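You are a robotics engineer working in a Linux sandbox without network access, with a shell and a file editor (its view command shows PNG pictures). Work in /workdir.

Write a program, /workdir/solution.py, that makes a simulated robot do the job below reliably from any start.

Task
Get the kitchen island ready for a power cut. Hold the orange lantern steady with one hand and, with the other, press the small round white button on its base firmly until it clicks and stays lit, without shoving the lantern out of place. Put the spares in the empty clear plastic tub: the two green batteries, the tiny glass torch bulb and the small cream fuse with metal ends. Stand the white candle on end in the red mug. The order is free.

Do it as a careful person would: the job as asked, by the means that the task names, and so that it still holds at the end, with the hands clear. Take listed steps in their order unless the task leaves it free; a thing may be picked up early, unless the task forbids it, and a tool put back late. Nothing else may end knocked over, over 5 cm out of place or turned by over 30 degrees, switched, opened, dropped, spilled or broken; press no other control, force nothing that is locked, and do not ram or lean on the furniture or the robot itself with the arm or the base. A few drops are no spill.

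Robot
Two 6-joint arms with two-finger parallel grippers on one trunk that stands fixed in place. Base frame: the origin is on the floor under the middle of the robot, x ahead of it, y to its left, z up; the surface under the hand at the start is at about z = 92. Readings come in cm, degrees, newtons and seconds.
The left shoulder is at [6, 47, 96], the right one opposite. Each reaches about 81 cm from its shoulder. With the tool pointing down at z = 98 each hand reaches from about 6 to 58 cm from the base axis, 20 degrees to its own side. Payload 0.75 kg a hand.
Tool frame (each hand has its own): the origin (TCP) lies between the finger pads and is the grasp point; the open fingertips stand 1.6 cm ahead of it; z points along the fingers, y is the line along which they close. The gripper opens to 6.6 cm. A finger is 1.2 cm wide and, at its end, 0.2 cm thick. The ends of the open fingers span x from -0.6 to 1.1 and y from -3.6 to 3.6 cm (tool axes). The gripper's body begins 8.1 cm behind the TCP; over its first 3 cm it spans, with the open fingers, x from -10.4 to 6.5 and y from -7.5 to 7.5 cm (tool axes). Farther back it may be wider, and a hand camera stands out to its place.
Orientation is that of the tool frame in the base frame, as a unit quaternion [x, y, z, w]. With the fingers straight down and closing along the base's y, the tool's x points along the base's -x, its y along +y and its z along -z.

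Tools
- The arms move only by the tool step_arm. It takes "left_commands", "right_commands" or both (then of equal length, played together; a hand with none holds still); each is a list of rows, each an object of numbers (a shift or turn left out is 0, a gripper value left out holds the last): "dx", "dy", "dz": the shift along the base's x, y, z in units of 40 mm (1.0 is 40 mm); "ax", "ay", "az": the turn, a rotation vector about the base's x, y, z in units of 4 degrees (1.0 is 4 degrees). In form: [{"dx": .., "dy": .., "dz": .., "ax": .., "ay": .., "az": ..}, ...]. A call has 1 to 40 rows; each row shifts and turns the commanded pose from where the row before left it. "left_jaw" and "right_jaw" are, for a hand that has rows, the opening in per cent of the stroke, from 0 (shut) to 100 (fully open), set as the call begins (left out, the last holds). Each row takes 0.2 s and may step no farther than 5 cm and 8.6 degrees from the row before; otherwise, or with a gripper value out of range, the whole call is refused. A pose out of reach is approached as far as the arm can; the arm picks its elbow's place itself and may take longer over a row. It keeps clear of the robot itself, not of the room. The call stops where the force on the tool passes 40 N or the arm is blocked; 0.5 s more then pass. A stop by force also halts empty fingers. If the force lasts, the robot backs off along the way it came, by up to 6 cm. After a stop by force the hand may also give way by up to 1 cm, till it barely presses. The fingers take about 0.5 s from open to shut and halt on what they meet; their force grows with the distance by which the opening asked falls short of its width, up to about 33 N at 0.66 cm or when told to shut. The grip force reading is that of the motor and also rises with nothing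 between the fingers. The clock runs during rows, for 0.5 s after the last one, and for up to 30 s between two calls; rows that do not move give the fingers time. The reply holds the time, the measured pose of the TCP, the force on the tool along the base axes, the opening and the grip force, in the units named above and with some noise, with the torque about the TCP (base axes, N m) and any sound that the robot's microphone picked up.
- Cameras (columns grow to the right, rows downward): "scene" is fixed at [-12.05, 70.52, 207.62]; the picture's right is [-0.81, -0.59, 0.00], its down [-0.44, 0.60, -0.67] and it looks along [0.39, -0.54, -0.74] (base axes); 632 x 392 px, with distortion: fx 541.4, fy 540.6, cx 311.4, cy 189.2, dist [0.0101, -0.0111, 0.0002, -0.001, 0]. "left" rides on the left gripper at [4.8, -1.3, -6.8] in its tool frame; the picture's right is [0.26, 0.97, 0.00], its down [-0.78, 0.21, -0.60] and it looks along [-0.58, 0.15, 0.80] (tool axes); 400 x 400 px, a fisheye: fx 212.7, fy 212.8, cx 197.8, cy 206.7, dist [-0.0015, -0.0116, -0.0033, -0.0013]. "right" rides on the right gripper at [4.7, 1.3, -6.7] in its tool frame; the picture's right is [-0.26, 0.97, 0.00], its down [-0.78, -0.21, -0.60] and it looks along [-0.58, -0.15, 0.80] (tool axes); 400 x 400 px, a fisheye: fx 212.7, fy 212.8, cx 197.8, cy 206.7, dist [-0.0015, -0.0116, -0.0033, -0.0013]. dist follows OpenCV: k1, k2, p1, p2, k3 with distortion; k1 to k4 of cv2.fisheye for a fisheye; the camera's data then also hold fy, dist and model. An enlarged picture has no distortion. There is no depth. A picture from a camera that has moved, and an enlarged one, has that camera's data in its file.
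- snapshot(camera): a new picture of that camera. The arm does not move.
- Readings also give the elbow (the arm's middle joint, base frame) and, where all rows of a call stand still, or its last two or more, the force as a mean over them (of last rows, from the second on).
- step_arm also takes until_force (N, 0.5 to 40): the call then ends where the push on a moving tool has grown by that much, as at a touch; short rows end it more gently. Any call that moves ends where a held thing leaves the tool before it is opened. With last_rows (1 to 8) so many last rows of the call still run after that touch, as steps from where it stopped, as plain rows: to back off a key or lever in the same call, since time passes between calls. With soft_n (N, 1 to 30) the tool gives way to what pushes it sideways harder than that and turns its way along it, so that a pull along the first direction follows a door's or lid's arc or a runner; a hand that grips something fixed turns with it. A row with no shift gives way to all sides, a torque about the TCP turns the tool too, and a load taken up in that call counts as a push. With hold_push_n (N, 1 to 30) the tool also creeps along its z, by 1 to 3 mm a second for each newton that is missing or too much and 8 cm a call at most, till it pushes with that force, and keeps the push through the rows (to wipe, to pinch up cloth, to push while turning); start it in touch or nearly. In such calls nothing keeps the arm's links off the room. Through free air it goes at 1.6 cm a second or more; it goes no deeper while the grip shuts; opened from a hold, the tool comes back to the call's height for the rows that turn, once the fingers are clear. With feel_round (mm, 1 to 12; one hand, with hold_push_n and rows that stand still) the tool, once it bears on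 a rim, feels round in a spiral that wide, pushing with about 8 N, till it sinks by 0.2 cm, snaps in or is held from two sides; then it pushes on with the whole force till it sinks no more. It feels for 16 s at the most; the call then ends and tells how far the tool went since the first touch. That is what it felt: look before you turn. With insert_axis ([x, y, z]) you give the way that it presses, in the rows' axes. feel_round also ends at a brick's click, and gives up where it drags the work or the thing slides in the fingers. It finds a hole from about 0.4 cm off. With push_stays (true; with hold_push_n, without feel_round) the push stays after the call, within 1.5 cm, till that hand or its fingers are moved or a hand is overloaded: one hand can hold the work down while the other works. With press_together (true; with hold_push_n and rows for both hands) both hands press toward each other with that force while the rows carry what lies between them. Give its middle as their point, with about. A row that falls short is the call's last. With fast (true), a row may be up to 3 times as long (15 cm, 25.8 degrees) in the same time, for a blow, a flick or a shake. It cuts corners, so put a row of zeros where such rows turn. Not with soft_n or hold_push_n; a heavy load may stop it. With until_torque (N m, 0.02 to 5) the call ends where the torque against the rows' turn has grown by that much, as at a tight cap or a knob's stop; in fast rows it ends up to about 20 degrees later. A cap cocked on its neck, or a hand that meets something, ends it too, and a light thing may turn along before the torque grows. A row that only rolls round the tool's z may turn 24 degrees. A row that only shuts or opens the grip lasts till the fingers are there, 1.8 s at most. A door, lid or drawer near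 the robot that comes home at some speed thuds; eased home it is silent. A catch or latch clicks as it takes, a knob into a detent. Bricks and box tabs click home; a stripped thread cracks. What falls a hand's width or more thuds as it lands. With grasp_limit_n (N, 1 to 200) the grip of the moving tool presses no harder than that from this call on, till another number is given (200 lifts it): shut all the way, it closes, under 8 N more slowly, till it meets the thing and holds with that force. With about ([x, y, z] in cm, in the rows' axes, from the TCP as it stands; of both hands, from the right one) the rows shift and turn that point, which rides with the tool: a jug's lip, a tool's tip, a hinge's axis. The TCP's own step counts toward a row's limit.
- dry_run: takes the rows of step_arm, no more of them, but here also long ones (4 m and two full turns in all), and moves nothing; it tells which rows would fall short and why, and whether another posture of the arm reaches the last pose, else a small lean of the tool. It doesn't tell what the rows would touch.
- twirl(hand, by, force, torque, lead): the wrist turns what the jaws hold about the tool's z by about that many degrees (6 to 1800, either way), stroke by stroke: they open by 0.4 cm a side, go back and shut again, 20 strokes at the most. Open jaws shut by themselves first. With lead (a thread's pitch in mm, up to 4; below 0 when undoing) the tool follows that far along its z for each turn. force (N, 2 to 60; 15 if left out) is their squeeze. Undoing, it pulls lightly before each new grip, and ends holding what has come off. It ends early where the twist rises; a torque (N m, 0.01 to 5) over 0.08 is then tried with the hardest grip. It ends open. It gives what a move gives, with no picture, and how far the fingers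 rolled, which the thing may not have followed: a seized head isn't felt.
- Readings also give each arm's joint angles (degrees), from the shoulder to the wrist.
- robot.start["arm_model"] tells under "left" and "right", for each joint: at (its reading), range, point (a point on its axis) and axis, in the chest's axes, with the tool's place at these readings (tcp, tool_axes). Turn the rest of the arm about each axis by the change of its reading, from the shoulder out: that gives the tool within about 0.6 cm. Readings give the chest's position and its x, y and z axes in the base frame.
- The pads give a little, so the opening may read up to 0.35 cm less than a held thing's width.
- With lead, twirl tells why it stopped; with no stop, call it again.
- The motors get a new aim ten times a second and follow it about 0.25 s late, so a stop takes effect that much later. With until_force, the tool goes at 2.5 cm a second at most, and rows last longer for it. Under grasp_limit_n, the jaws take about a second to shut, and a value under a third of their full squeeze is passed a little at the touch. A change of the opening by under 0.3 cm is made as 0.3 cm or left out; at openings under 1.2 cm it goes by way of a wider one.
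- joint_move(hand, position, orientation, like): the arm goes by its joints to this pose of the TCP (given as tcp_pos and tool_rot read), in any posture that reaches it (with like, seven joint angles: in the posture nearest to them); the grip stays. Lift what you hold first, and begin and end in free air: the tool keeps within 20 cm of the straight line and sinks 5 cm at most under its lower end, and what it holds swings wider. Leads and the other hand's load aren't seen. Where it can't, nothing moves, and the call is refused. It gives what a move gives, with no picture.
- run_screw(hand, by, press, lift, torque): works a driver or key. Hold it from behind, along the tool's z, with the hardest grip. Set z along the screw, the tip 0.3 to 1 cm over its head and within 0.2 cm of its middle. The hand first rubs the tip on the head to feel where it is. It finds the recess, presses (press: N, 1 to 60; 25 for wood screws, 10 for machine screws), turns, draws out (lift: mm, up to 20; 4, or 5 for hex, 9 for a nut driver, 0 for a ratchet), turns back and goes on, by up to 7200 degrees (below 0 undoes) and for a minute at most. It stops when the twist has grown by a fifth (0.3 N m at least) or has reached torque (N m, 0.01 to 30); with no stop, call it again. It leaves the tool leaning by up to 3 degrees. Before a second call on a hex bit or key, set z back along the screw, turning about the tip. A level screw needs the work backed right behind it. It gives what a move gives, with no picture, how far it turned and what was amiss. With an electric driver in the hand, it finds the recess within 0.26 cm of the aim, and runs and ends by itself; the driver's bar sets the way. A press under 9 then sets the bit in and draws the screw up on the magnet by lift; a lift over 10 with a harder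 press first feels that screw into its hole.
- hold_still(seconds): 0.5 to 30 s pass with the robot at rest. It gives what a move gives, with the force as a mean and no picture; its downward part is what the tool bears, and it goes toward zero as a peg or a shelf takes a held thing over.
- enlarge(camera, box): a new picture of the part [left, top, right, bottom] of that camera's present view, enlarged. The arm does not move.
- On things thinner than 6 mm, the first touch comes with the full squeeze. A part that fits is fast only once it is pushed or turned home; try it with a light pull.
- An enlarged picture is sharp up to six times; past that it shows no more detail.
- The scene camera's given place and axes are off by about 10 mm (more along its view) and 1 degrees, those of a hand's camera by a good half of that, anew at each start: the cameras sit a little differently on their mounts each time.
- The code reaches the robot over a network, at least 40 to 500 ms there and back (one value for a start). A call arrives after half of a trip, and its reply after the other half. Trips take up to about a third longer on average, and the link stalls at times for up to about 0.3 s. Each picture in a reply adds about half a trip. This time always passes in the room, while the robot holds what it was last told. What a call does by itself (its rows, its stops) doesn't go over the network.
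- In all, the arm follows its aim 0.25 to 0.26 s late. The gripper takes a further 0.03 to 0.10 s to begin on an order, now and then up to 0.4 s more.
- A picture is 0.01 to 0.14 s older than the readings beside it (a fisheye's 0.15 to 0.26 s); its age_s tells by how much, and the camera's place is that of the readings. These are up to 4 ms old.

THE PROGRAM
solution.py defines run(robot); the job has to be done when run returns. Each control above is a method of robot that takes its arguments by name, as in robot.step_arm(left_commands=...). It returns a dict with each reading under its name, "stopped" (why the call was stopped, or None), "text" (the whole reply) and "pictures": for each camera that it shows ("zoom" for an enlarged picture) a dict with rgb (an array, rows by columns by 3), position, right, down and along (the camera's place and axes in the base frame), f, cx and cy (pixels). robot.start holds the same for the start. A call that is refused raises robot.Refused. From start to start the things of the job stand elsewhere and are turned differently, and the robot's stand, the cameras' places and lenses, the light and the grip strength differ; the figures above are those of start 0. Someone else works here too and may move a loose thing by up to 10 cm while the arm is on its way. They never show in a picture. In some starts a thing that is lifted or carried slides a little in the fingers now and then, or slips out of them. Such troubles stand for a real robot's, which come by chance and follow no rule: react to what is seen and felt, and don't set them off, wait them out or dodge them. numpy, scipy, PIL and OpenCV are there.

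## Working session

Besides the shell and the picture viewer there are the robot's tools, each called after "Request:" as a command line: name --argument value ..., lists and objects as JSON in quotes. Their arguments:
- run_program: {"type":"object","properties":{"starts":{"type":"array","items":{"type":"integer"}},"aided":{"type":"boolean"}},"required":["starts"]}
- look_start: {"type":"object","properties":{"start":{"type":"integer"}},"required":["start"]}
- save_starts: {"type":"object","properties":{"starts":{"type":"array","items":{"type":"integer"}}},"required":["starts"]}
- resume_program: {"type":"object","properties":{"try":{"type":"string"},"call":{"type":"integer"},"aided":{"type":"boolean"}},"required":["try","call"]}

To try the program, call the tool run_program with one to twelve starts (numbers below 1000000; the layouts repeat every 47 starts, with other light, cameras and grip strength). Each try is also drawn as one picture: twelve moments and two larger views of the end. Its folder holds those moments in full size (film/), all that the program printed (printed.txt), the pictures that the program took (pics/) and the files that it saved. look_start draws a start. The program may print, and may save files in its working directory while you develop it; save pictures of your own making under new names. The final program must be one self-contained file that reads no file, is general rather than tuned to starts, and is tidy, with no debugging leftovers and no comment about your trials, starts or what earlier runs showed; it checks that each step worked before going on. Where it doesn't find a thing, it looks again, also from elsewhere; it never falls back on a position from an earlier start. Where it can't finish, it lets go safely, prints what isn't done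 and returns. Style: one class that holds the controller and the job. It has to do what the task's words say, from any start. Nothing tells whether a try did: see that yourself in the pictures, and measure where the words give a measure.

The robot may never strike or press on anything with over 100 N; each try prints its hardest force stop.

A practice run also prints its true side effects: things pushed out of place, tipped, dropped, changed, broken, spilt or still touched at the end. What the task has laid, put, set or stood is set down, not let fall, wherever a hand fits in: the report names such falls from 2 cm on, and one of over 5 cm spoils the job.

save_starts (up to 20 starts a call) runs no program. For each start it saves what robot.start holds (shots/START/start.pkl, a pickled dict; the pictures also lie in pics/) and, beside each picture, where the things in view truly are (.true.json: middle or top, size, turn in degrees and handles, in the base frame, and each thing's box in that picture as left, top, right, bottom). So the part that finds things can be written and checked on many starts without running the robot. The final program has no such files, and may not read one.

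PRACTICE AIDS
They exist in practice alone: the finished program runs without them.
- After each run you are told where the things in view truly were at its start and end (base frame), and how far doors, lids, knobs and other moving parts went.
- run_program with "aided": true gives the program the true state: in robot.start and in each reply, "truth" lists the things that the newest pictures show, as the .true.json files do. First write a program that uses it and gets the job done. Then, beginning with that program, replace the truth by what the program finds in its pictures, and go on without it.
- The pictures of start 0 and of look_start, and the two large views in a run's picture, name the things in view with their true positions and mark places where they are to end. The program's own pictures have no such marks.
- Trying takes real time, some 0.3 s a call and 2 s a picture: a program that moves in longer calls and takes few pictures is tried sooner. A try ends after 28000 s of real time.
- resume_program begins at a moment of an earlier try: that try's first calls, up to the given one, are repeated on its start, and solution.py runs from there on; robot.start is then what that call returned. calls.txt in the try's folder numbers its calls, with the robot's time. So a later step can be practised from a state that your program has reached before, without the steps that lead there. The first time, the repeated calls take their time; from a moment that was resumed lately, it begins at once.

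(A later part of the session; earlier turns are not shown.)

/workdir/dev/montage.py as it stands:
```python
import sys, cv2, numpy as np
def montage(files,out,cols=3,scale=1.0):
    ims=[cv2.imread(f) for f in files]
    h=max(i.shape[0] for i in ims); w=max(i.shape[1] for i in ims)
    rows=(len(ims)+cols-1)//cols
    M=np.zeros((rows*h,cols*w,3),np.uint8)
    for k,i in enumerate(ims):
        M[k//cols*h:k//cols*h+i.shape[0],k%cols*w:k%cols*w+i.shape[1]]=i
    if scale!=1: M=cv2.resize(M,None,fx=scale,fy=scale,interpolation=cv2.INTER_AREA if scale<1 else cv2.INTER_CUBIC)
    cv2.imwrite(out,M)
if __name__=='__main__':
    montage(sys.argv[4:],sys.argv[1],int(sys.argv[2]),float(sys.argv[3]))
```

View /workdir/dev/m.png

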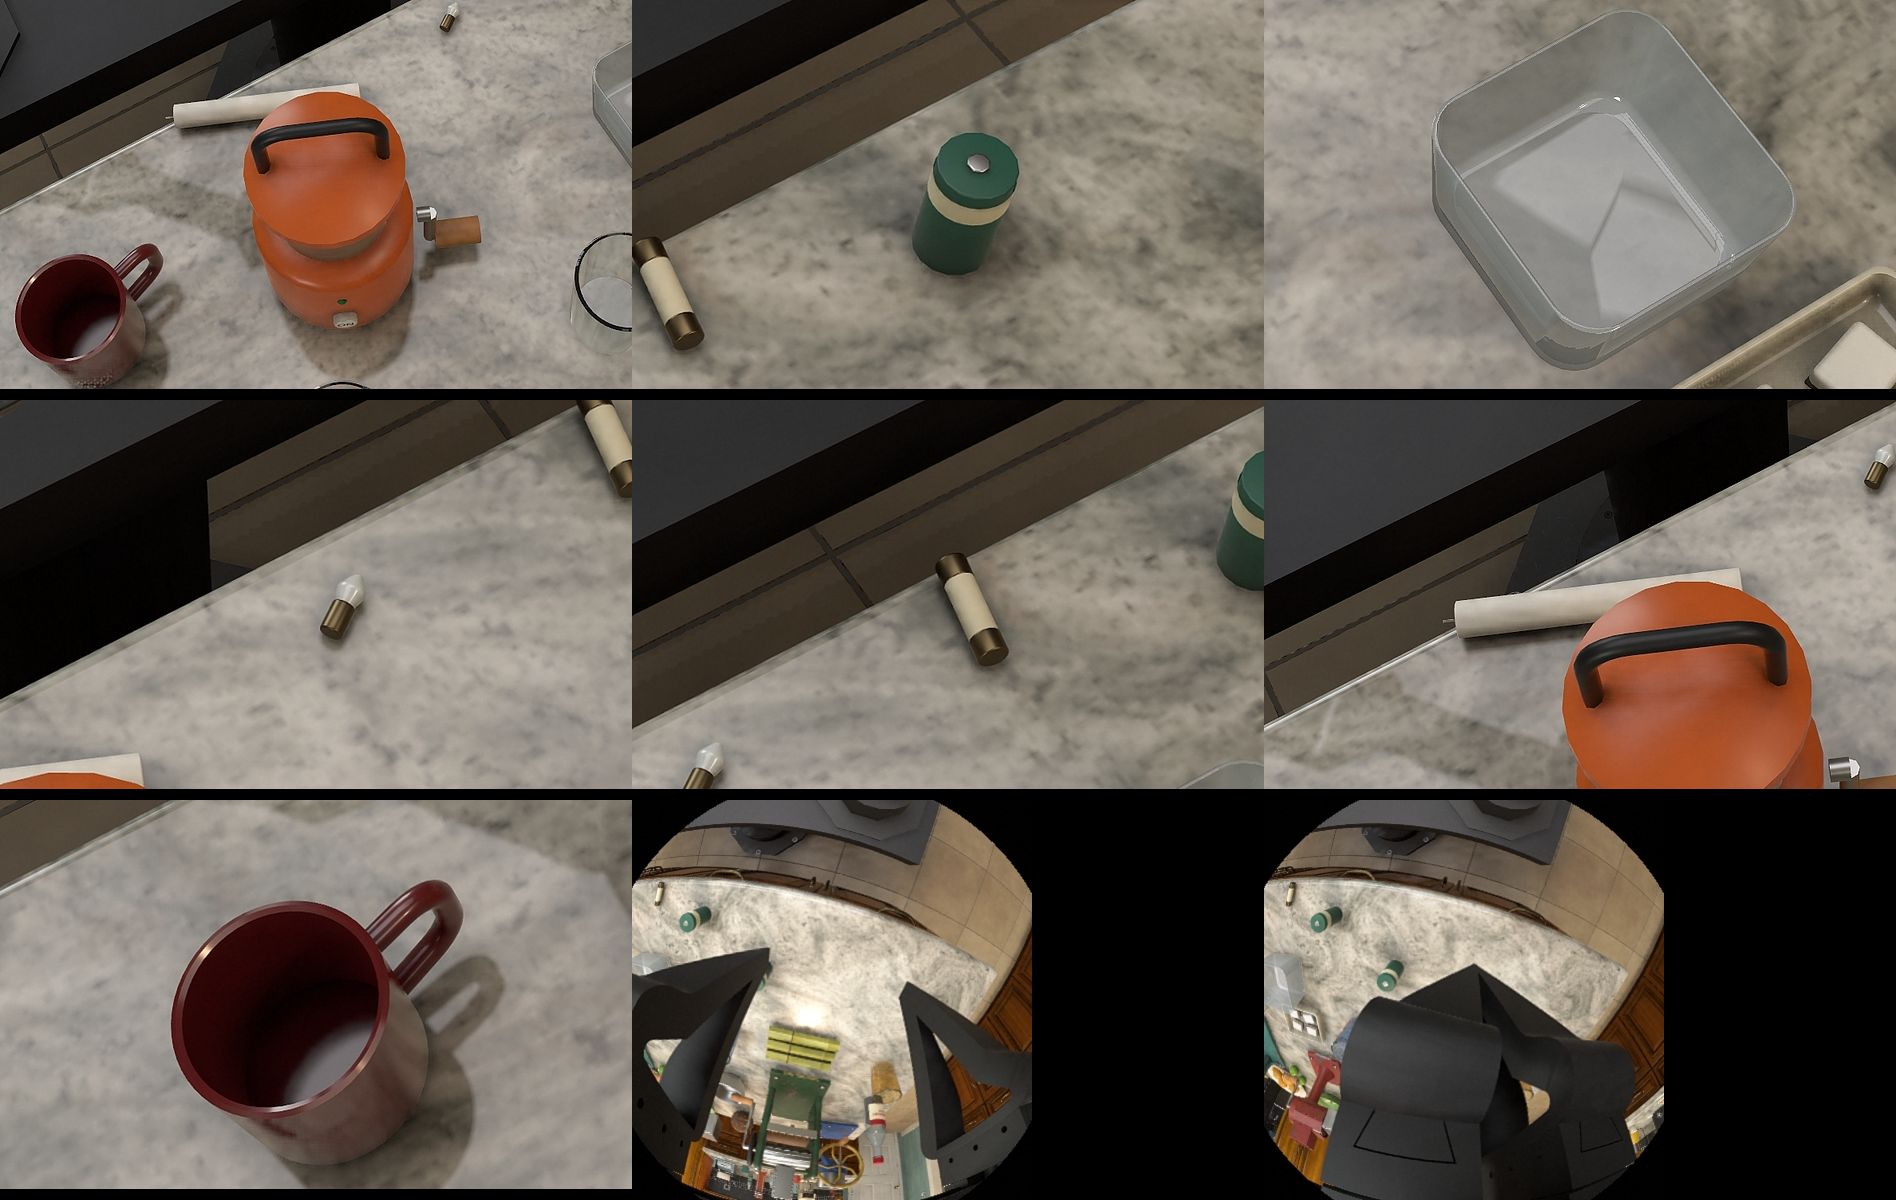

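View /workdir/runs/005_start4/film.png

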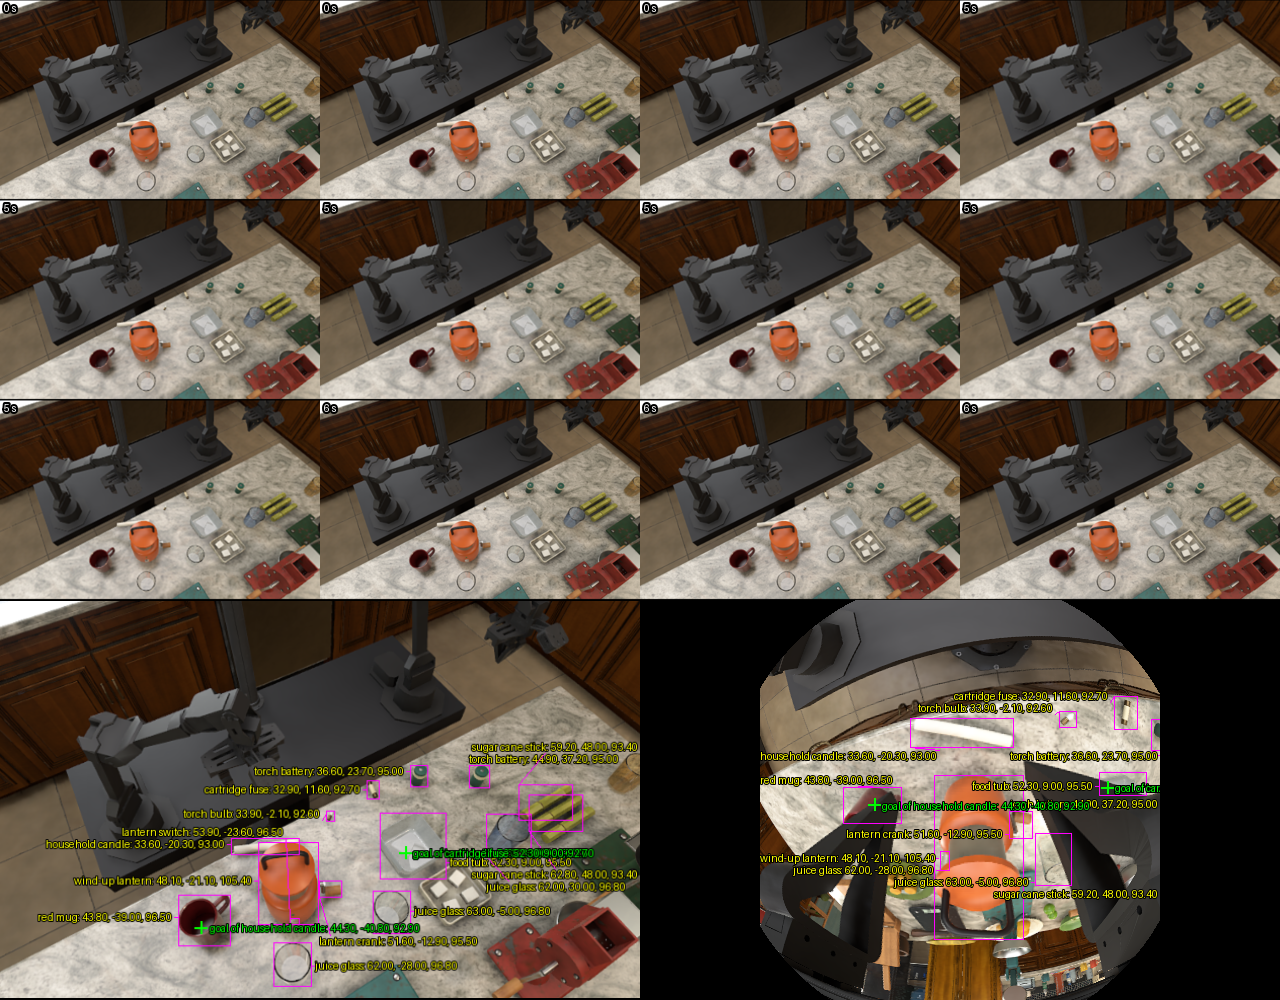

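```bash
cd /workdir; cat > dev/truth.py <<'E'
import json,os
def things(s):
    T=[]
    for c in ('scene','left','right'):
        f=f'/workdir/shots/{s}/pics/000_{c}.true.json'
        if not os.path.exists(f): continue
        for t in json.load(open(f))['things']:
            if not any(u['name']==t['name'] and u['centre']==t['centre'] for u in T): T.append(t)
    return T
E
cat > dev/reach.py <<'E'
import numpy as np,pickle,sys
sys.path.insert(0,'dev')
from truth import things
L=np.array([6,47.]);R=np.array([6,-47.])
for s in range(34):
    T=things(s); g=lambda n:[t for t in T if t['name']==n]
    l=g('wind-up lantern')[0]; c=np.array(l['centre'][:2]); y=np.radians(l['yaw']); n=np.array([np.sin(y),-np.cos(y)]); b=c+6.6*n
    ang=lambda S: np.degrees(np.arccos(n@(S-b)/np.linalg.norm(S-b)))
    d=lambda S,p: np.linalg.norm(S-np.array(p[:2]))
    tub=g('food tub')[0]['centre']
    st=pickle.load(open(f'shots/{s}/start.pkl','rb'))
    print(f"{s:2d} L: axis {d(L,c):.0f} btn {d(L,b):.0f} ang {ang(L):3.0f} | R: axis {d(R,c):.0f} btn {d(R,b):.0f} ang {ang(R):3.0f} | tub L{d(L,tub):.0f} R{d(R,tub):.0f} | cam {np.round(st['pictures']['scene']['position'])} f{st['pictures']['scene']['f']:.0f} L0 {np.round(st['left_tcp_pos'])} R0 {np.round(st['right_tcp_pos'])}")
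E
python3 dev/reach.py
```

```text
 0 L: axis 69 btn 65 ang  59 | R: axis 61 btn 66 ang 150 | tub L52 R77 | cam [-12.  71. 208.] f541 L0 [ 30.  20. 120.] R0 [ 30. -47. 116.]
 1 L: axis 70 btn 64 ang  17 | R: axis 66 btn 64 ang  78 | tub L56 R82 | cam [ 71.  95. 201.] f478 L0 [ 32.  31. 120.] R0 [ 30. -47. 116.]
 2 L: axis 73 btn 79 ang 161 | R: axis 55 btn 58 ang 114 | tub L58 R74 | cam [ 20. -70. 193.] f458 L0 [ 30.  47. 119.] R0 [ 25. -66. 119.]
 3 L: axis 71 btn 67 ang  52 | R: axis 66 btn 71 ang 139 | tub L58 R79 | cam [ 60.  47. 188.] f351 L0 [ 26.  13. 120.] R0 [ 30. -47. 116.]
 4 L: axis 80 btn 86 ang 147 | R: axis 49 btn 54 ang 131 | tub L60 R73 | cam [ 78. -31. 190.] f425 L0 [ 30.  47. 119.] R0 [ 30. -19. 120.]
 5 L: axis 60 btn 54 ang  36 | R: axis 70 btn 67 ang  66 | tub L51 R92 | cam [ 35.  57. 186.] f334 L0 [ 26.  24. 122.] R0 [ 30. -47. 116.]
 6 L: axis 81 btn 78 ang  61 | R: axis 69 btn 63 ang  22 | tub L68 R86 | cam [ 40.  52. 187.] f328 L0 [ 26.  13. 120.] R0 [ 30. -47. 116.]
 7 L: axis 67 btn 64 ang  62 | R: axis 79 btn 84 ang 140 | tub L51 R95 | cam [ -0.  67. 180.] f460 L0 [ 29.  30. 120.] R0 [ 30. -47. 116.]
 8 L: axis 69 btn 74 ang 141 | R: axis 67 btn 63 ang  54 | tub L49 R86 | cam [ 21. -68. 172.] f487 L0 [ 30.  19. 120.] R0 [ 30. -47. 116.]
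 9 L: axis 76 btn 81 ang 144 | R: axis 64 btn 61 ang  63 | tub L64 R87 | cam [ 87. -39. 186.] f483 L0 [ 30.  19. 120.] R0 [ 30. -47. 116.]
10 L: axis 74 btn 76 ang 104 | R: axis 56 btn 50 ang   9 | tub L63 R72 | cam [ 52. -73. 175.] f378 L0 [ 30.  47. 116.] R0 [ 30. -47. 116.]
11 L: axis 71 btn 66 ang  41 | R: axis 65 btn 69 ang 129 | tub L55 R90 | cam [ 44.  75. 175.] f333 L0 [ 27.  23. 120.] R0 [ 30. -47. 116.]
12 L: axis 78 btn 77 ang  80 | R: axis 51 btn 58 ang 167 | tub L67 R64 | cam [143.  10. 188.] f541 L0 [ 30.  47. 119.] R0 [ 28. -22. 120.]
13 L: axis 72 btn 71 ang  78 | R: axis 57 btn 50 ang  22 | tub L53 R82 | cam [ 10. -52. 186.] f406 L0 [ 25.  14. 120.] R0 [ 30. -47. 116.]
14 L: axis 90 btn 85 ang  42 | R: axis 56 btn 59 ang 121 | tub L70 R55 | cam [ 43.  65. 184.] f393 L0 [ 30.  47. 119.] R0 [ 27. -23. 120.]
15 L: axis 70 btn 64 ang  27 | R: axis 62 btn 60 ang  71 | tub L66 R86 | cam [ 97.  86. 190.] f529 L0 [ 30.  18. 120.] R0 [ 30. -47. 116.]
16 L: axis 82 btn 84 ang 110 | R: axis 54 btn 61 ang 170 | tub L66 R74 | cam [  1.  55. 184.] f450 L0 [ 30.  47. 119.] R0 [ 23. -68. 119.]
17 L: axis 77 btn 78 ang  94 | R: axis 49 btn 55 ang 178 | tub L65 R67 | cam [112.  22. 165.] f476 L0 [ 30.  47. 119.] R0 [ 28. -22. 120.]
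18 L: axis 81 btn 75 ang  35 | R: axis 58 btn 54 ang  57 | tub L62 R76 | cam [ 35. -66. 190.] f366 L0 [ 30.  47. 116.] R0 [ 30. -47. 116.]
19 L: axis 75 btn 81 ang 163 | R: axis 60 btn 63 ang 116 | tub L62 R72 | cam [ 76. -52. 178.] f400 L0 [ 30.  47. 119.] R0 [ 26. -13. 120.]
20 L: axis 66 btn 60 ang  11 | R: axis 72 btn 71 ang  80 | tub L58 R89 | cam [ 73.  48. 188.] f370 L0 [ 31.  29. 120.] R0 [ 30. -47. 116.]
21 L: axis 78 btn 83 ang 142 | R: axis 57 btn 53 ang  57 | tub L63 R75 | cam [ 87. -88. 217.] f541 L0 [ 30.  47. 120.] R0 [ 23. -68. 119.]
22 L: axis 73 btn 79 ang 152 | R: axis 55 btn 58 ang 123 | tub L57 R70 | cam [ 58. -96. 217.] f503 L0 [ 30.  47. 120.] R0 [ 25. -66. 119.]
23 L: axis 72 btn 78 ang 145 | R: axis 57 btn 53 ang  55 | tub L63 R69 | cam [ 75. -70. 161.] f411 L0 [ 30.  47. 116.] R0 [ 30. -47. 116.]
24 L: axis 78 btn 80 ang 111 | R: axis 51 btn 57 ang 164 | tub L64 R64 | cam [ 42.  58. 189.] f397 L0 [ 30.  47. 120.] R0 [ 30. -18. 120.]
25 L: axis 69 btn 62 ang   5 | R: axis 56 btn 58 ang 108 | tub L57 R77 | cam [ 10.  56. 186.] f411 L0 [ 30.  47. 116.] R0 [ 30. -47. 116.]
26 L: axis 82 btn 86 ang 120 | R: axis 53 btn 59 ang 161 | tub L69 R67 | cam [ 33.  92. 206.] f541 L0 [ 30.  47. 119.] R0 [ 23. -68. 119.]
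27 L: axis 81 btn 76 ang  47 | R: axis 55 btn 59 ang 134 | tub L64 R69 | cam [122.  -6. 170.] f484 L0 [ 30.  47. 119.] R0 [ 25. -66. 119.]
28 L: axis 72 btn 66 ang  37 | R: axis 56 btn 60 ang 133 | tub L51 R80 | cam [ 66.  61. 215.] f477 L0 [ 28.  22. 120.] R0 [ 30. -47. 116.]
29 L: axis 74 btn 75 ang 101 | R: axis 72 btn 66 ang  18 | tub L65 R89 | cam [ 11.  62. 158.] f434 L0 [ 26.  13. 120.] R0 [ 30. -47. 116.]
30 L: axis 80 btn 78 ang  71 | R: axis 50 btn 56 ang 159 | tub L59 R72 | cam [ 65.  39. 189.] f374 L0 [ 26.  13. 120.] R0 [ 30. -47. 116.]
31 L: axis 72 btn 67 ang  42 | R: axis 66 btn 69 ang 128 | tub L60 R74 | cam [ 89.  10. 184.] f457 L0 [ 26.  12. 120.] R0 [ 30. -47. 116.]
32 L: axis 64 btn 71 ang 165 | R: axis 61 btn 59 ang  73 | tub L59 R80 | cam [ 51. -76. 168.] f390 L0 [ 25.  15. 120.] R0 [ 30. -47. 116.]
33 L: axis 72 btn 67 ang  42 | R: axis 66 btn 70 ang 129 | tub L56 R83 | cam [107.  12. 172.] f540 L0 [ 28.  21. 120.] R0 [ 30. -47. 116.]
```

```bash
cd /workdir; cat > dev/base.py <<'E'
import numpy as np, cv2, pickle, json
from scipy.spatial.transform import Rotation as Rot
def unit(v):
    v=np.asarray(v,float); return v/np.linalg.norm(v,axis=-1,keepdims=True)
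def rot(v): return Rot.from_rotvec(v,degrees=True).as_matrix()
DOWN=np.diag([-1.,1,-1])
def project(c,X):
    d=np.asarray(X,float)-c['position']
    x,y,z=d@c['right'],d@c['down'],d@c['along']
    m=c.get('model'); k=c.get('dist')
    if m=='fisheye':
        r=np.hypot(x,y); th=np.arctan2(r,z); t2=th*th
        s=th*(1+t2*(k[0]+t2*(k[1]+t2*(k[2]+t2*k[3]))))/np.maximum(r,1e-9)
        a,b=x*s,y*s
    else:
        a,b=x/z,y/z
        if m=='radial':
            r2=a*a+b*b; s=1+r2*(k[0]+r2*(k[1]+r2*k[4]))
            a,b=a*s+2*k[2]*a*b+k[3]*(r2+2*a*a), b*s+k[2]*(r2+2*b*b)+2*k[3]*a*b
    return np.stack([c['cx']+c['f']*a,c['cy']+c.get('fy',c['f'])*b],-1)
class Rig:
    def __init__(s,robot):
        s.robot=robot; s.last=robot.start; s.log=[]; s.cmd={h:s.pose(h) for h in('left','right')}
        s.log.append(('start',{},robot.start))
    def call(s,name,**k):
        r=getattr(s.robot,name)(**k)
        if 'left_tcp_pos' in r: s.last=r
        r['_last']={a:b for a,b in s.last.items() if a not in('pictures','truth','text','_last','arm_model')}
        s.log.append((name,k,r)); return r
    def pose(s,h): return np.array(s.last[h+'_tcp_pos']),Rot.from_quat(s.last[h+'_tool_rot']).as_matrix()
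    def rows(s,h,p,R,step=3.,ang=7.,frm=None):
        p0,R0=frm or s.cmd[h]; d=np.array(p,float)-p0; w=Rot.from_matrix(R@R0.T).as_rotvec(degrees=True)
        n=int(max(1,np.ceil(np.linalg.norm(d)/step),np.ceil(np.linalg.norm(w)/ang)))
        return [dict(zip(('dx','dy','dz','ax','ay','az'),map(float,[*(d/4/n),*(w/4/n)])))]*n
    def move(s,h,p,R=DOWN,jaw=None,still=0,step=3.,frm=None,**k):
        rows=s.rows(h,p,R,step,frm=frm)+[{'dx':0.}]*still
        if jaw is not None: k[h+'_jaw']=jaw
        r=s.call('step_arm',**{h+'_commands':rows},**k); s.cmd[h]=(np.array(p,float),R)
        pp,RR=s.pose(h)
        s.say(h,'cmd',np.round(p,2),'err',np.round(pp-p,2),np.round(Rot.from_matrix(RR@R.T).as_rotvec(degrees=True),1),'F',r[h+'_ft_force'],'w',r[h+'_width'],r[h+'_finger_force'],r['stopped'] or '')
        return r
    def say(s,*a): print(*a,file=open('log.txt','a'))
    def zoom(s,X,half,cam='scene'):
        c=s.robot.start['pictures'][cam]; u,v=project(c,X); H,W=c['rgb'].shape[:2]; hv=half*H/W
        u=np.clip(u,half,W-half); v=np.clip(v,hv,H-hv)
        return s.call('enlarge',camera=cam,box=[int(u-half),int(v-hv),int(u+half),int(v+hv)])['pictures']['zoom']
    def save(s): pickle.dump(s.log,open('log.pkl','wb'))
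E
cat > solution.py <<'E'
import sys; sys.path.insert(0,'/workdir/dev')
from base import *
def run(robot):
    g=Rig(robot)
    try:
        sc=robot.start['pictures']['scene']
        # gripper shape: show it to the scene camera from three sides
        P=np.array([32,-38,122.]); v=unit(P-sc['position'])
        g.move('right',[30,-30,122]); g.move('right',P)
        for i in range(3): g.move('right',P,still=2)
        a=np.degrees(np.arctan2(v[1],v[0]))-180
        tilt=np.degrees(np.arcsin(-v[2]))
        B=rot([0,0,a])@rot([0,-tilt,0])
        for roll,jaw in((0,100),(0,0),(90,0),(180,100),(135,50)):
            R=B@DOWN@rot([0,0,roll])
            g.move('right',P,R,jaw=jaw,still=3)
            g.zoom(P-R[:,2]*9,125)
            g.call('snapshot',camera='right')
        g.move('right',P,B@DOWN,jaw=100)
        g.move('right',[20,-65,122]); g.move('left',[20,62,122])
        g.call('snapshot',camera='scene')
        for x in (40,62):
            for y in (-45,-15,15,45): g.zoom([x,y,92],105)
        for p,R in (([35,-55,110],DOWN),([40,-55,105],DOWN),([40,-55,97],DOWN),([40,-55,105],rot([0,0,60])@DOWN),([40,-55,105],rot([0,0,-60])@DOWN),([50,-58,105],rot([0,-35,0])@DOWN),([50,-58,105],rot([30,0,0])@DOWN),([50,-58,105],rot([-30,0,0])@DOWN),([40,-55,105],DOWN)):
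            g.move('right',p,R,still=1); g.call('snapshot',camera='right')
        g.move('right',[20,-65,122])
        for p,R in (([35,45,112],DOWN),([40,25,112],DOWN),([38,5,108],DOWN),([36,5,98],DOWN),([38,8,106],rot([0,0,-60])@DOWN),([38,8,106],rot([0,0,60])@DOWN),([50,9,108],rot([0,0,-40])@rot([0,-35,0])@DOWN),([38,5,108],DOWN)):
            g.move('left',p,R,still=1); g.call('snapshot',camera='left')
    finally: g.save()
E
```

```text
(no output)
```

Request:
run_program --starts '[4]' --aided true

```text
start 4: the program ran to its end; ended at 94 s after 67 calls; force stops 0; side effects: none; picture: runs/006_start4/film.png
truly, at the start (base frame, cm): wind-up lantern middle [48.1, -21.1, 105.4], turned 67.0 degrees; lantern switch middle [53.9, -23.6, 96.5], slid to -0.0 (shut 0.0, open 0.4); torch battery middle [36.6, 23.7, 95.0], turned -20.0 degrees; food tub middle [52.3, 9.0, 95.5], turned 0.0 degrees; torch battery middle [44.9, 37.2, 95.0], turned -37.0 degrees; torch bulb middle [33.9, -2.1, 92.6], turned -145.0 degrees; cartridge fuse middle [32.9, 11.6, 92.7], turned -102.0 degrees; household candle middle [33.6, -20.3, 93.0], turned 157.0 degrees; red mug middle [43.8, -39.0, 96.5], turned 107.0 degrees; lantern crank middle [51.6, -12.9, 95.5], turned to 0.0 degrees (shut 0.0, open 360.0); sugar cane stick middle [59.2, 48.0, 93.4], turned -176.0 degrees; juice glass middle [62.0, -28.0, 96.8], turned 90.0 degrees; sugar cane stick middle [62.8, 48.0, 93.4], turned -4.0 degrees; juice glass middle [63.0, -5.0, 96.8], turned 90.0 degrees; juice glass middle [62.0, 30.0, 96.8], turned 90.0 degrees
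truly, at the end (base frame, cm): wind-up lantern middle [48.1, -21.1, 105.4], turned 67.0 degrees; lantern switch middle [53.9, -23.6, 96.5], slid to -0.0 (shut 0.0, open 0.4); torch battery middle [36.6, 23.7, 95.0], turned -20.0 degrees; food tub middle [52.3, 9.0, 95.5], turned 0.0 degrees; torch battery middle [44.9, 37.2, 95.0], turned -37.0 degrees; torch bulb middle [33.9, -2.1, 92.6], turned -145.0 degrees; cartridge fuse middle [32.9, 11.6, 92.7], turned -102.0 degrees; household candle middle [33.6, -20.3, 93.0], turned 157.0 degrees; red mug middle [43.8, -39.0, 96.5], turned 107.0 degrees; lantern crank middle [51.6, -12.9, 95.5], turned to 0.0 degrees (shut 0.0, open 360.0); coconut piece middle [63.7, 9.3, 93.1], turned 96.0 degrees; juice glass middle [63.0, -5.0, 96.8], turned 90.0 degrees; coconut piece middle [63.7, 14.7, 93.1], turned 105.0 degrees; prep dish middle [66.0, 12.0, 93.2], turned 90.0 degrees; coconut piece middle [68.3, 9.3, 93.1], turned 78.0 degrees; coconut piece middle [68.3, 14.7, 93.1], turned 87.0 degrees
truly, parts that move: lantern switch slides from 0 (shut) to 4 (open) mm: -0 at the start, -0 to -0 on the way, -0 at the end; lantern crank turns from 0 (shut) to 360 (open) degrees: 0 at the start, 0 to 0 on the way, 0 at the end; island gadget cupboard right drawer slides from 0 (shut) to 300 (open) mm: 0 at the start, 0 to 0 on the way, 0 at the end; island gadget cupboard left drawer slides from 0 (shut) to 300 (open) mm: 0 at the start, 0 to 0 on the way, 0 at the end; island bowl cupboard left drawer slides from 0 (shut) to 300 (open) mm: 0 at the start, 0 to 0 on the way, 0 at the end; island bowl cupboard right drawer slides from 0 (shut) to 300 (open) mm: 0 at the start, 0 to 0 on the way, 0 at the end
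```

```bash
cd /workdir; cat runs/006_start4/log.txt; ls runs/006_start4/pics/*.png | tr '\n' ' ' | sed 's#runs/006_start4/pics/##g'; python3 dev/montage.py dev/m.png 3 1 $(ls runs/006_start4/pics/*zoom.png | head -5)
```

```text
right cmd [ 30 -30 122] err [ 0.45  0.38 -0.17] [-0.3  0.5  0. ] F [13.3, 10.2, 14.0] w 6.6 0.0 
right cmd [ 32. -38. 122.] err [ 0.52  0.08 -0.19] [0.  1.1 0.1] F [14.0, 3.7, 15.5] w 6.6 0.0 
right cmd [ 32. -38. 122.] err [ 0.54 -0.01 -0.17] [0.  1.1 0. ] F [12.7, 5.3, 14.2] w 6.6 0.2 
right cmd [ 32. -38. 122.] err [ 0.53 -0.02 -0.17] [0.  1.1 0. ] F [12.9, 5.4, 11.9] w 6.6 0.2 
right cmd [ 32. -38. 122.] err [ 0.52 -0.02 -0.18] [0.  1.1 0. ] F [11.7, 4.5, 10.4] w 6.6 0.0 
right cmd [ 32. -38. 122.] err [ 0.14 -0.11  0.05] [-0.1  0.6  0.3] F [7.4, 2.0, 10.6] w 6.6 0.0 
right cmd [ 32. -38. 122.] err [ 0.09 -0.06  0.02] [-0.   0.6  0.7] F [4.1, 6.2, 8.4] w 0.0 20.5 
right cmd [ 32. -38. 122.] err [-0.06 -0.07  0.05] [-1.   0.1 -0.5] F [1.4, 1.7, -2.7] w 0.0 20.8 
right cmd [ 32. -38. 122.] err [-0.2  -0.5   0.05] [-24.7  -2.3  16.1] F [-6.1, -1.9, -8.8] w 6.57 0.0 
right cmd [ 32. -38. 122.] err [-0.05 -0.47  0.28] [-24.2  -3.   15.8] F [2.4, 1.6, 8.6] w 3.27 0.1 
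right cmd [ 32. -38. 122.] err [ 0.12 -0.39  0.05] [-23.8  -3.3  16.8] F [2.4, 5.7, 7.5] w 6.57 0.1 
right cmd [ 20 -65 122] err [-0.15 -0.37  0.43] [ 0.9 -0.8 29.5] F [-5.1, 7.8, -14.5] w 6.57 0.2 
left cmd [ 20  62 122] err [ 0.   -0.15  0.1 ] [-0.2  0.  -0.1] F [-4.7, -6.4, -14.7] w 6.6 0.1 
right cmd [ 35 -55 110] err [-0.14 -0.51  0.77] [ 0.7 -0.6 29.3] F [0.6, -0.9, 6.7] w 6.57 0.0 
right cmd [ 40 -55 105] err [-0.12 -0.43  0.55] [ 0.8 -0.3 29.3] F [-2.2, -1.5, 4.4] w 6.57 0.1 
right cmd [ 40 -55  97] err [-0.08 -0.43  0.55] [ 0.7 -0.6 29.2] F [1.0, 0.8, 6.2] w 6.57 0.0 
right cmd [ 40 -55 105] err [-0.03 -0.57 -0.77] [ 1.6  2.3 28.9] F [0.0, -0.7, -9.2] w 6.57 0.0 
right cmd [ 40 -55 105] err [ 0.21 -0.63 -0.66] [ 1.   1.3 29.3] F [14.1, -4.9, 2.8] w 6.57 0.0 
right cmd [ 50 -58 105] err [-0.03 -0.43  0.08] [-16.    0.1  24.2] F [4.7, -1.7, 5.0] w 6.57 0.1 
right cmd [ 50 -58 105] err [-0.14 -0.51  0.03] [  0.5 -14.2  25.3] F [-19.7, 10.7, -8.5] w 6.57 0.0 
right cmd [ 50 -58 105] err [ 0.27 -0.48 -1.33] [ 1.3 16.7 25.5] F [23.1, -1.0, 4.0] w 6.57 0.2 
right cmd [ 40 -55 105] err [ 0.29 -0.63 -0.48] [ 1.2  0.9 29.3] F [16.0, -3.8, 3.3] w 6.57 0.0 
right cmd [ 20 -65 122] err [ 0.3  -0.73 -0.18] [ 1.4 -0.1 29.2] F [-2.3, 3.6, -10.1] w 6.57 0.1 
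left cmd [ 35  45 112] err [-0.37  0.07  0.17] [-0.1  0.1  0. ] F [-7.3, 2.7, -3.9] w 6.6 0.0 
left cmd [ 40  25 112] err [-0.12 -0.02 -0.06] [0.3 0.  0. ] F [-13.5, 10.6, -12.1] w 6.6 0.2 
left cmd [ 38   5 108] err [ 0.3   2.13 -0.01] [ 0.6 -0.1 -0.1] F [-5.5, 7.7, -2.8] w 6.6 0.1 
left cmd [36  5 98] err [ 0.18  1.94 -1.73] [2.1 1.  0. ] F [16.1, -19.4, 4.0] w 6.6 0.0 
left cmd [ 38   8 106] err [ 0.05  1.62 -1.52] [ 1.4  1.3 -0.1] F [-6.8, 6.1, -9.9] w 6.6 0.1 
left cmd [ 38   8 106] err [ 0.02  1.87 -0.7 ] [ 2.   0.9 -0.3] F [-11.3, 13.2, -11.4] w 6.6 0.0 
left cmd [ 50   9 108] err [ 0.18  1.64 -1.95] [1.4 1.6 0.2] F [17.2, -14.9, 6.4] w 6.6 0.1 
left cmd [ 38   5 108] err [ 0.1   2.01 -0.08] [ 0.7 -0.2  0.1] F [-7.6, 10.1, -5.3] w 6.6 0.1 
000_left.png 000_right.png 000_scene.png 008_zoom.png 009_right.png 012_zoom.png 013_right.png 016_zoom.png 017_right.png 019_zoom.png 020_right.png 023_zoom.png 024_right.png 029_scene.png 030_zoom.png 031_zoom.png 032_zoom.png 033_zoom.png 034_zoom.png 035_zoom.png 036_zoom.png 037_zoom.png 040_right.png 042_right.png 044_right.png 047_right.png 049_right.png 052_right.png 055_right.png 057_right.png 060_right.png 064_left.png 066_left.png 069_left.png 071_left.png 074_left.png 076_left.png 079_left.png 082_left.png 
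```

View /workdir/dev/m.png

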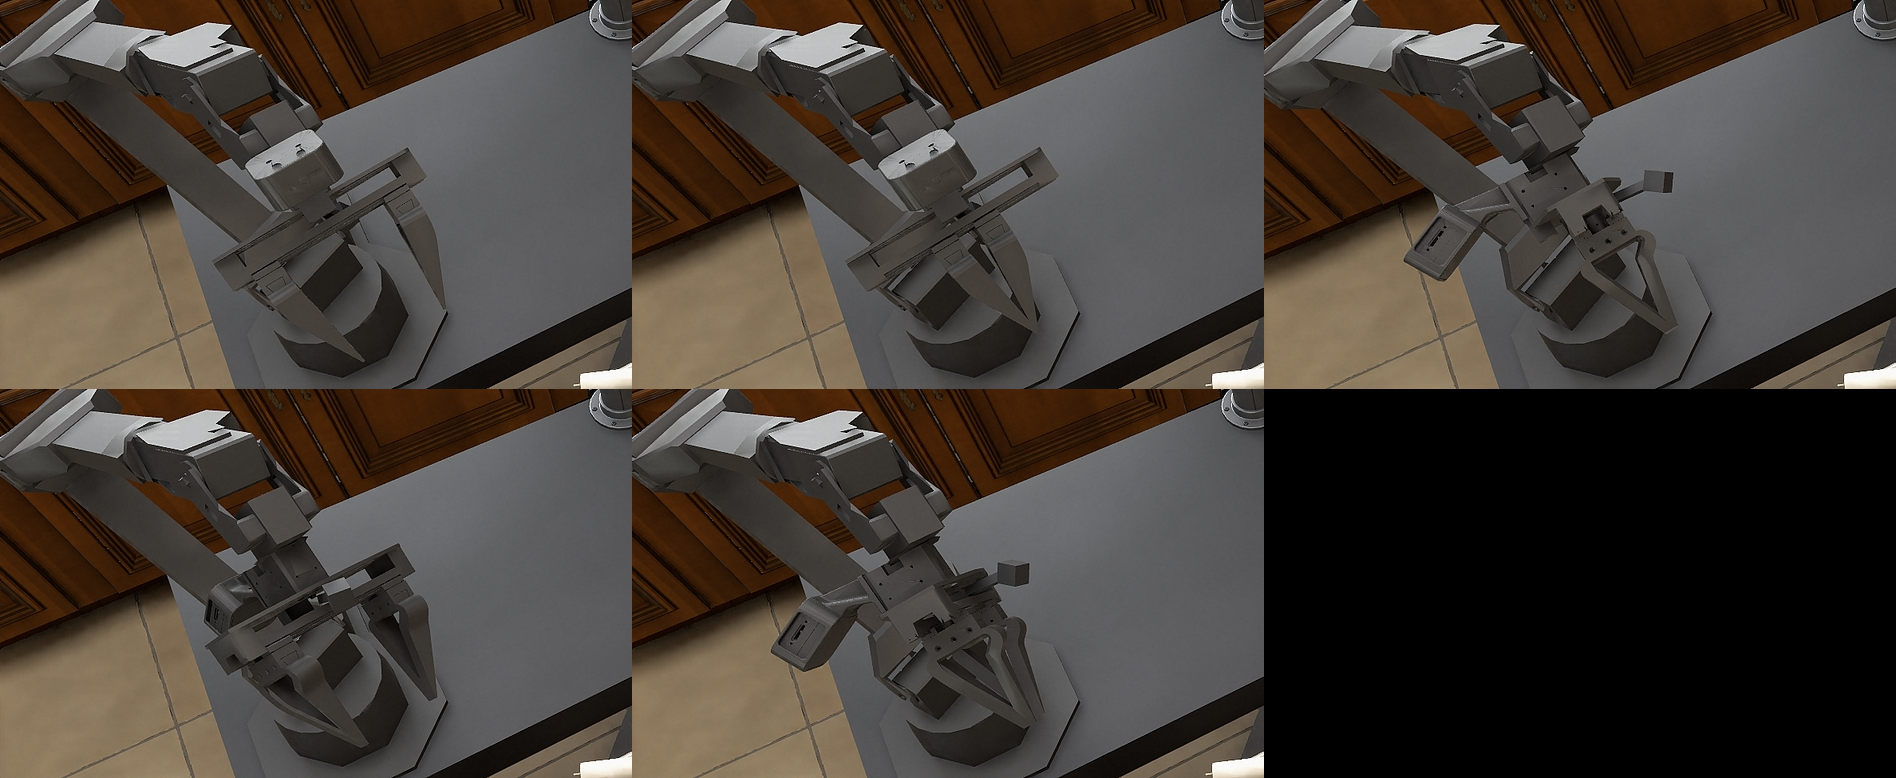

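```bash
cd /workdir; cat > dev/grip.py <<'E'
import sys; sys.path.insert(0,'dev')
from base import *
log=pickle.load(open('runs/006_start4/log.pkl','rb'))
Z=[r for n,k,r in log if n=='enlarge'][:5]
out=[]
for i,ax,off in ((1,1,0),(2,0,0),(0,1,0)):
    r=Z[i]; c=r['pictures']['zoom']; p=np.array(r['_last']['right_tcp_pos']); R=Rot.from_quat(r['_last']['right_tool_rot']).as_matrix()
    s=26
    a,z=np.meshgrid(np.arange(-12,11,1/s),np.arange(-25,5,1/s))
    X=p+a[...,None]*R[:,ax]+z[...,None]*R[:,2]
    uv=project(c,X).astype(np.float32)
    im=cv2.remap(c['rgb'],uv[...,0],uv[...,1],cv2.INTER_CUBIC)
    im=(255*(im/255.)**0.6).astype(np.uint8)
    for k in range(-12,11,2):
        x=int((k+12)*s); im[::4,x]=(0,255,255); cv2.putText(im,str(k),(x,12),0,.4,(255,255,0))
    for k in range(-24,5,2):
        y=int((k+25)*s); im[y,::4]=(0,255,255); cv2.putText(im,str(k),(0,y),0,.4,(255,255,0))
    out.append(im)
cv2.imwrite('dev/m.png',np.hstack(out)[...,::-1])
E
python3 dev/grip.py
```

```text
(no output)
```

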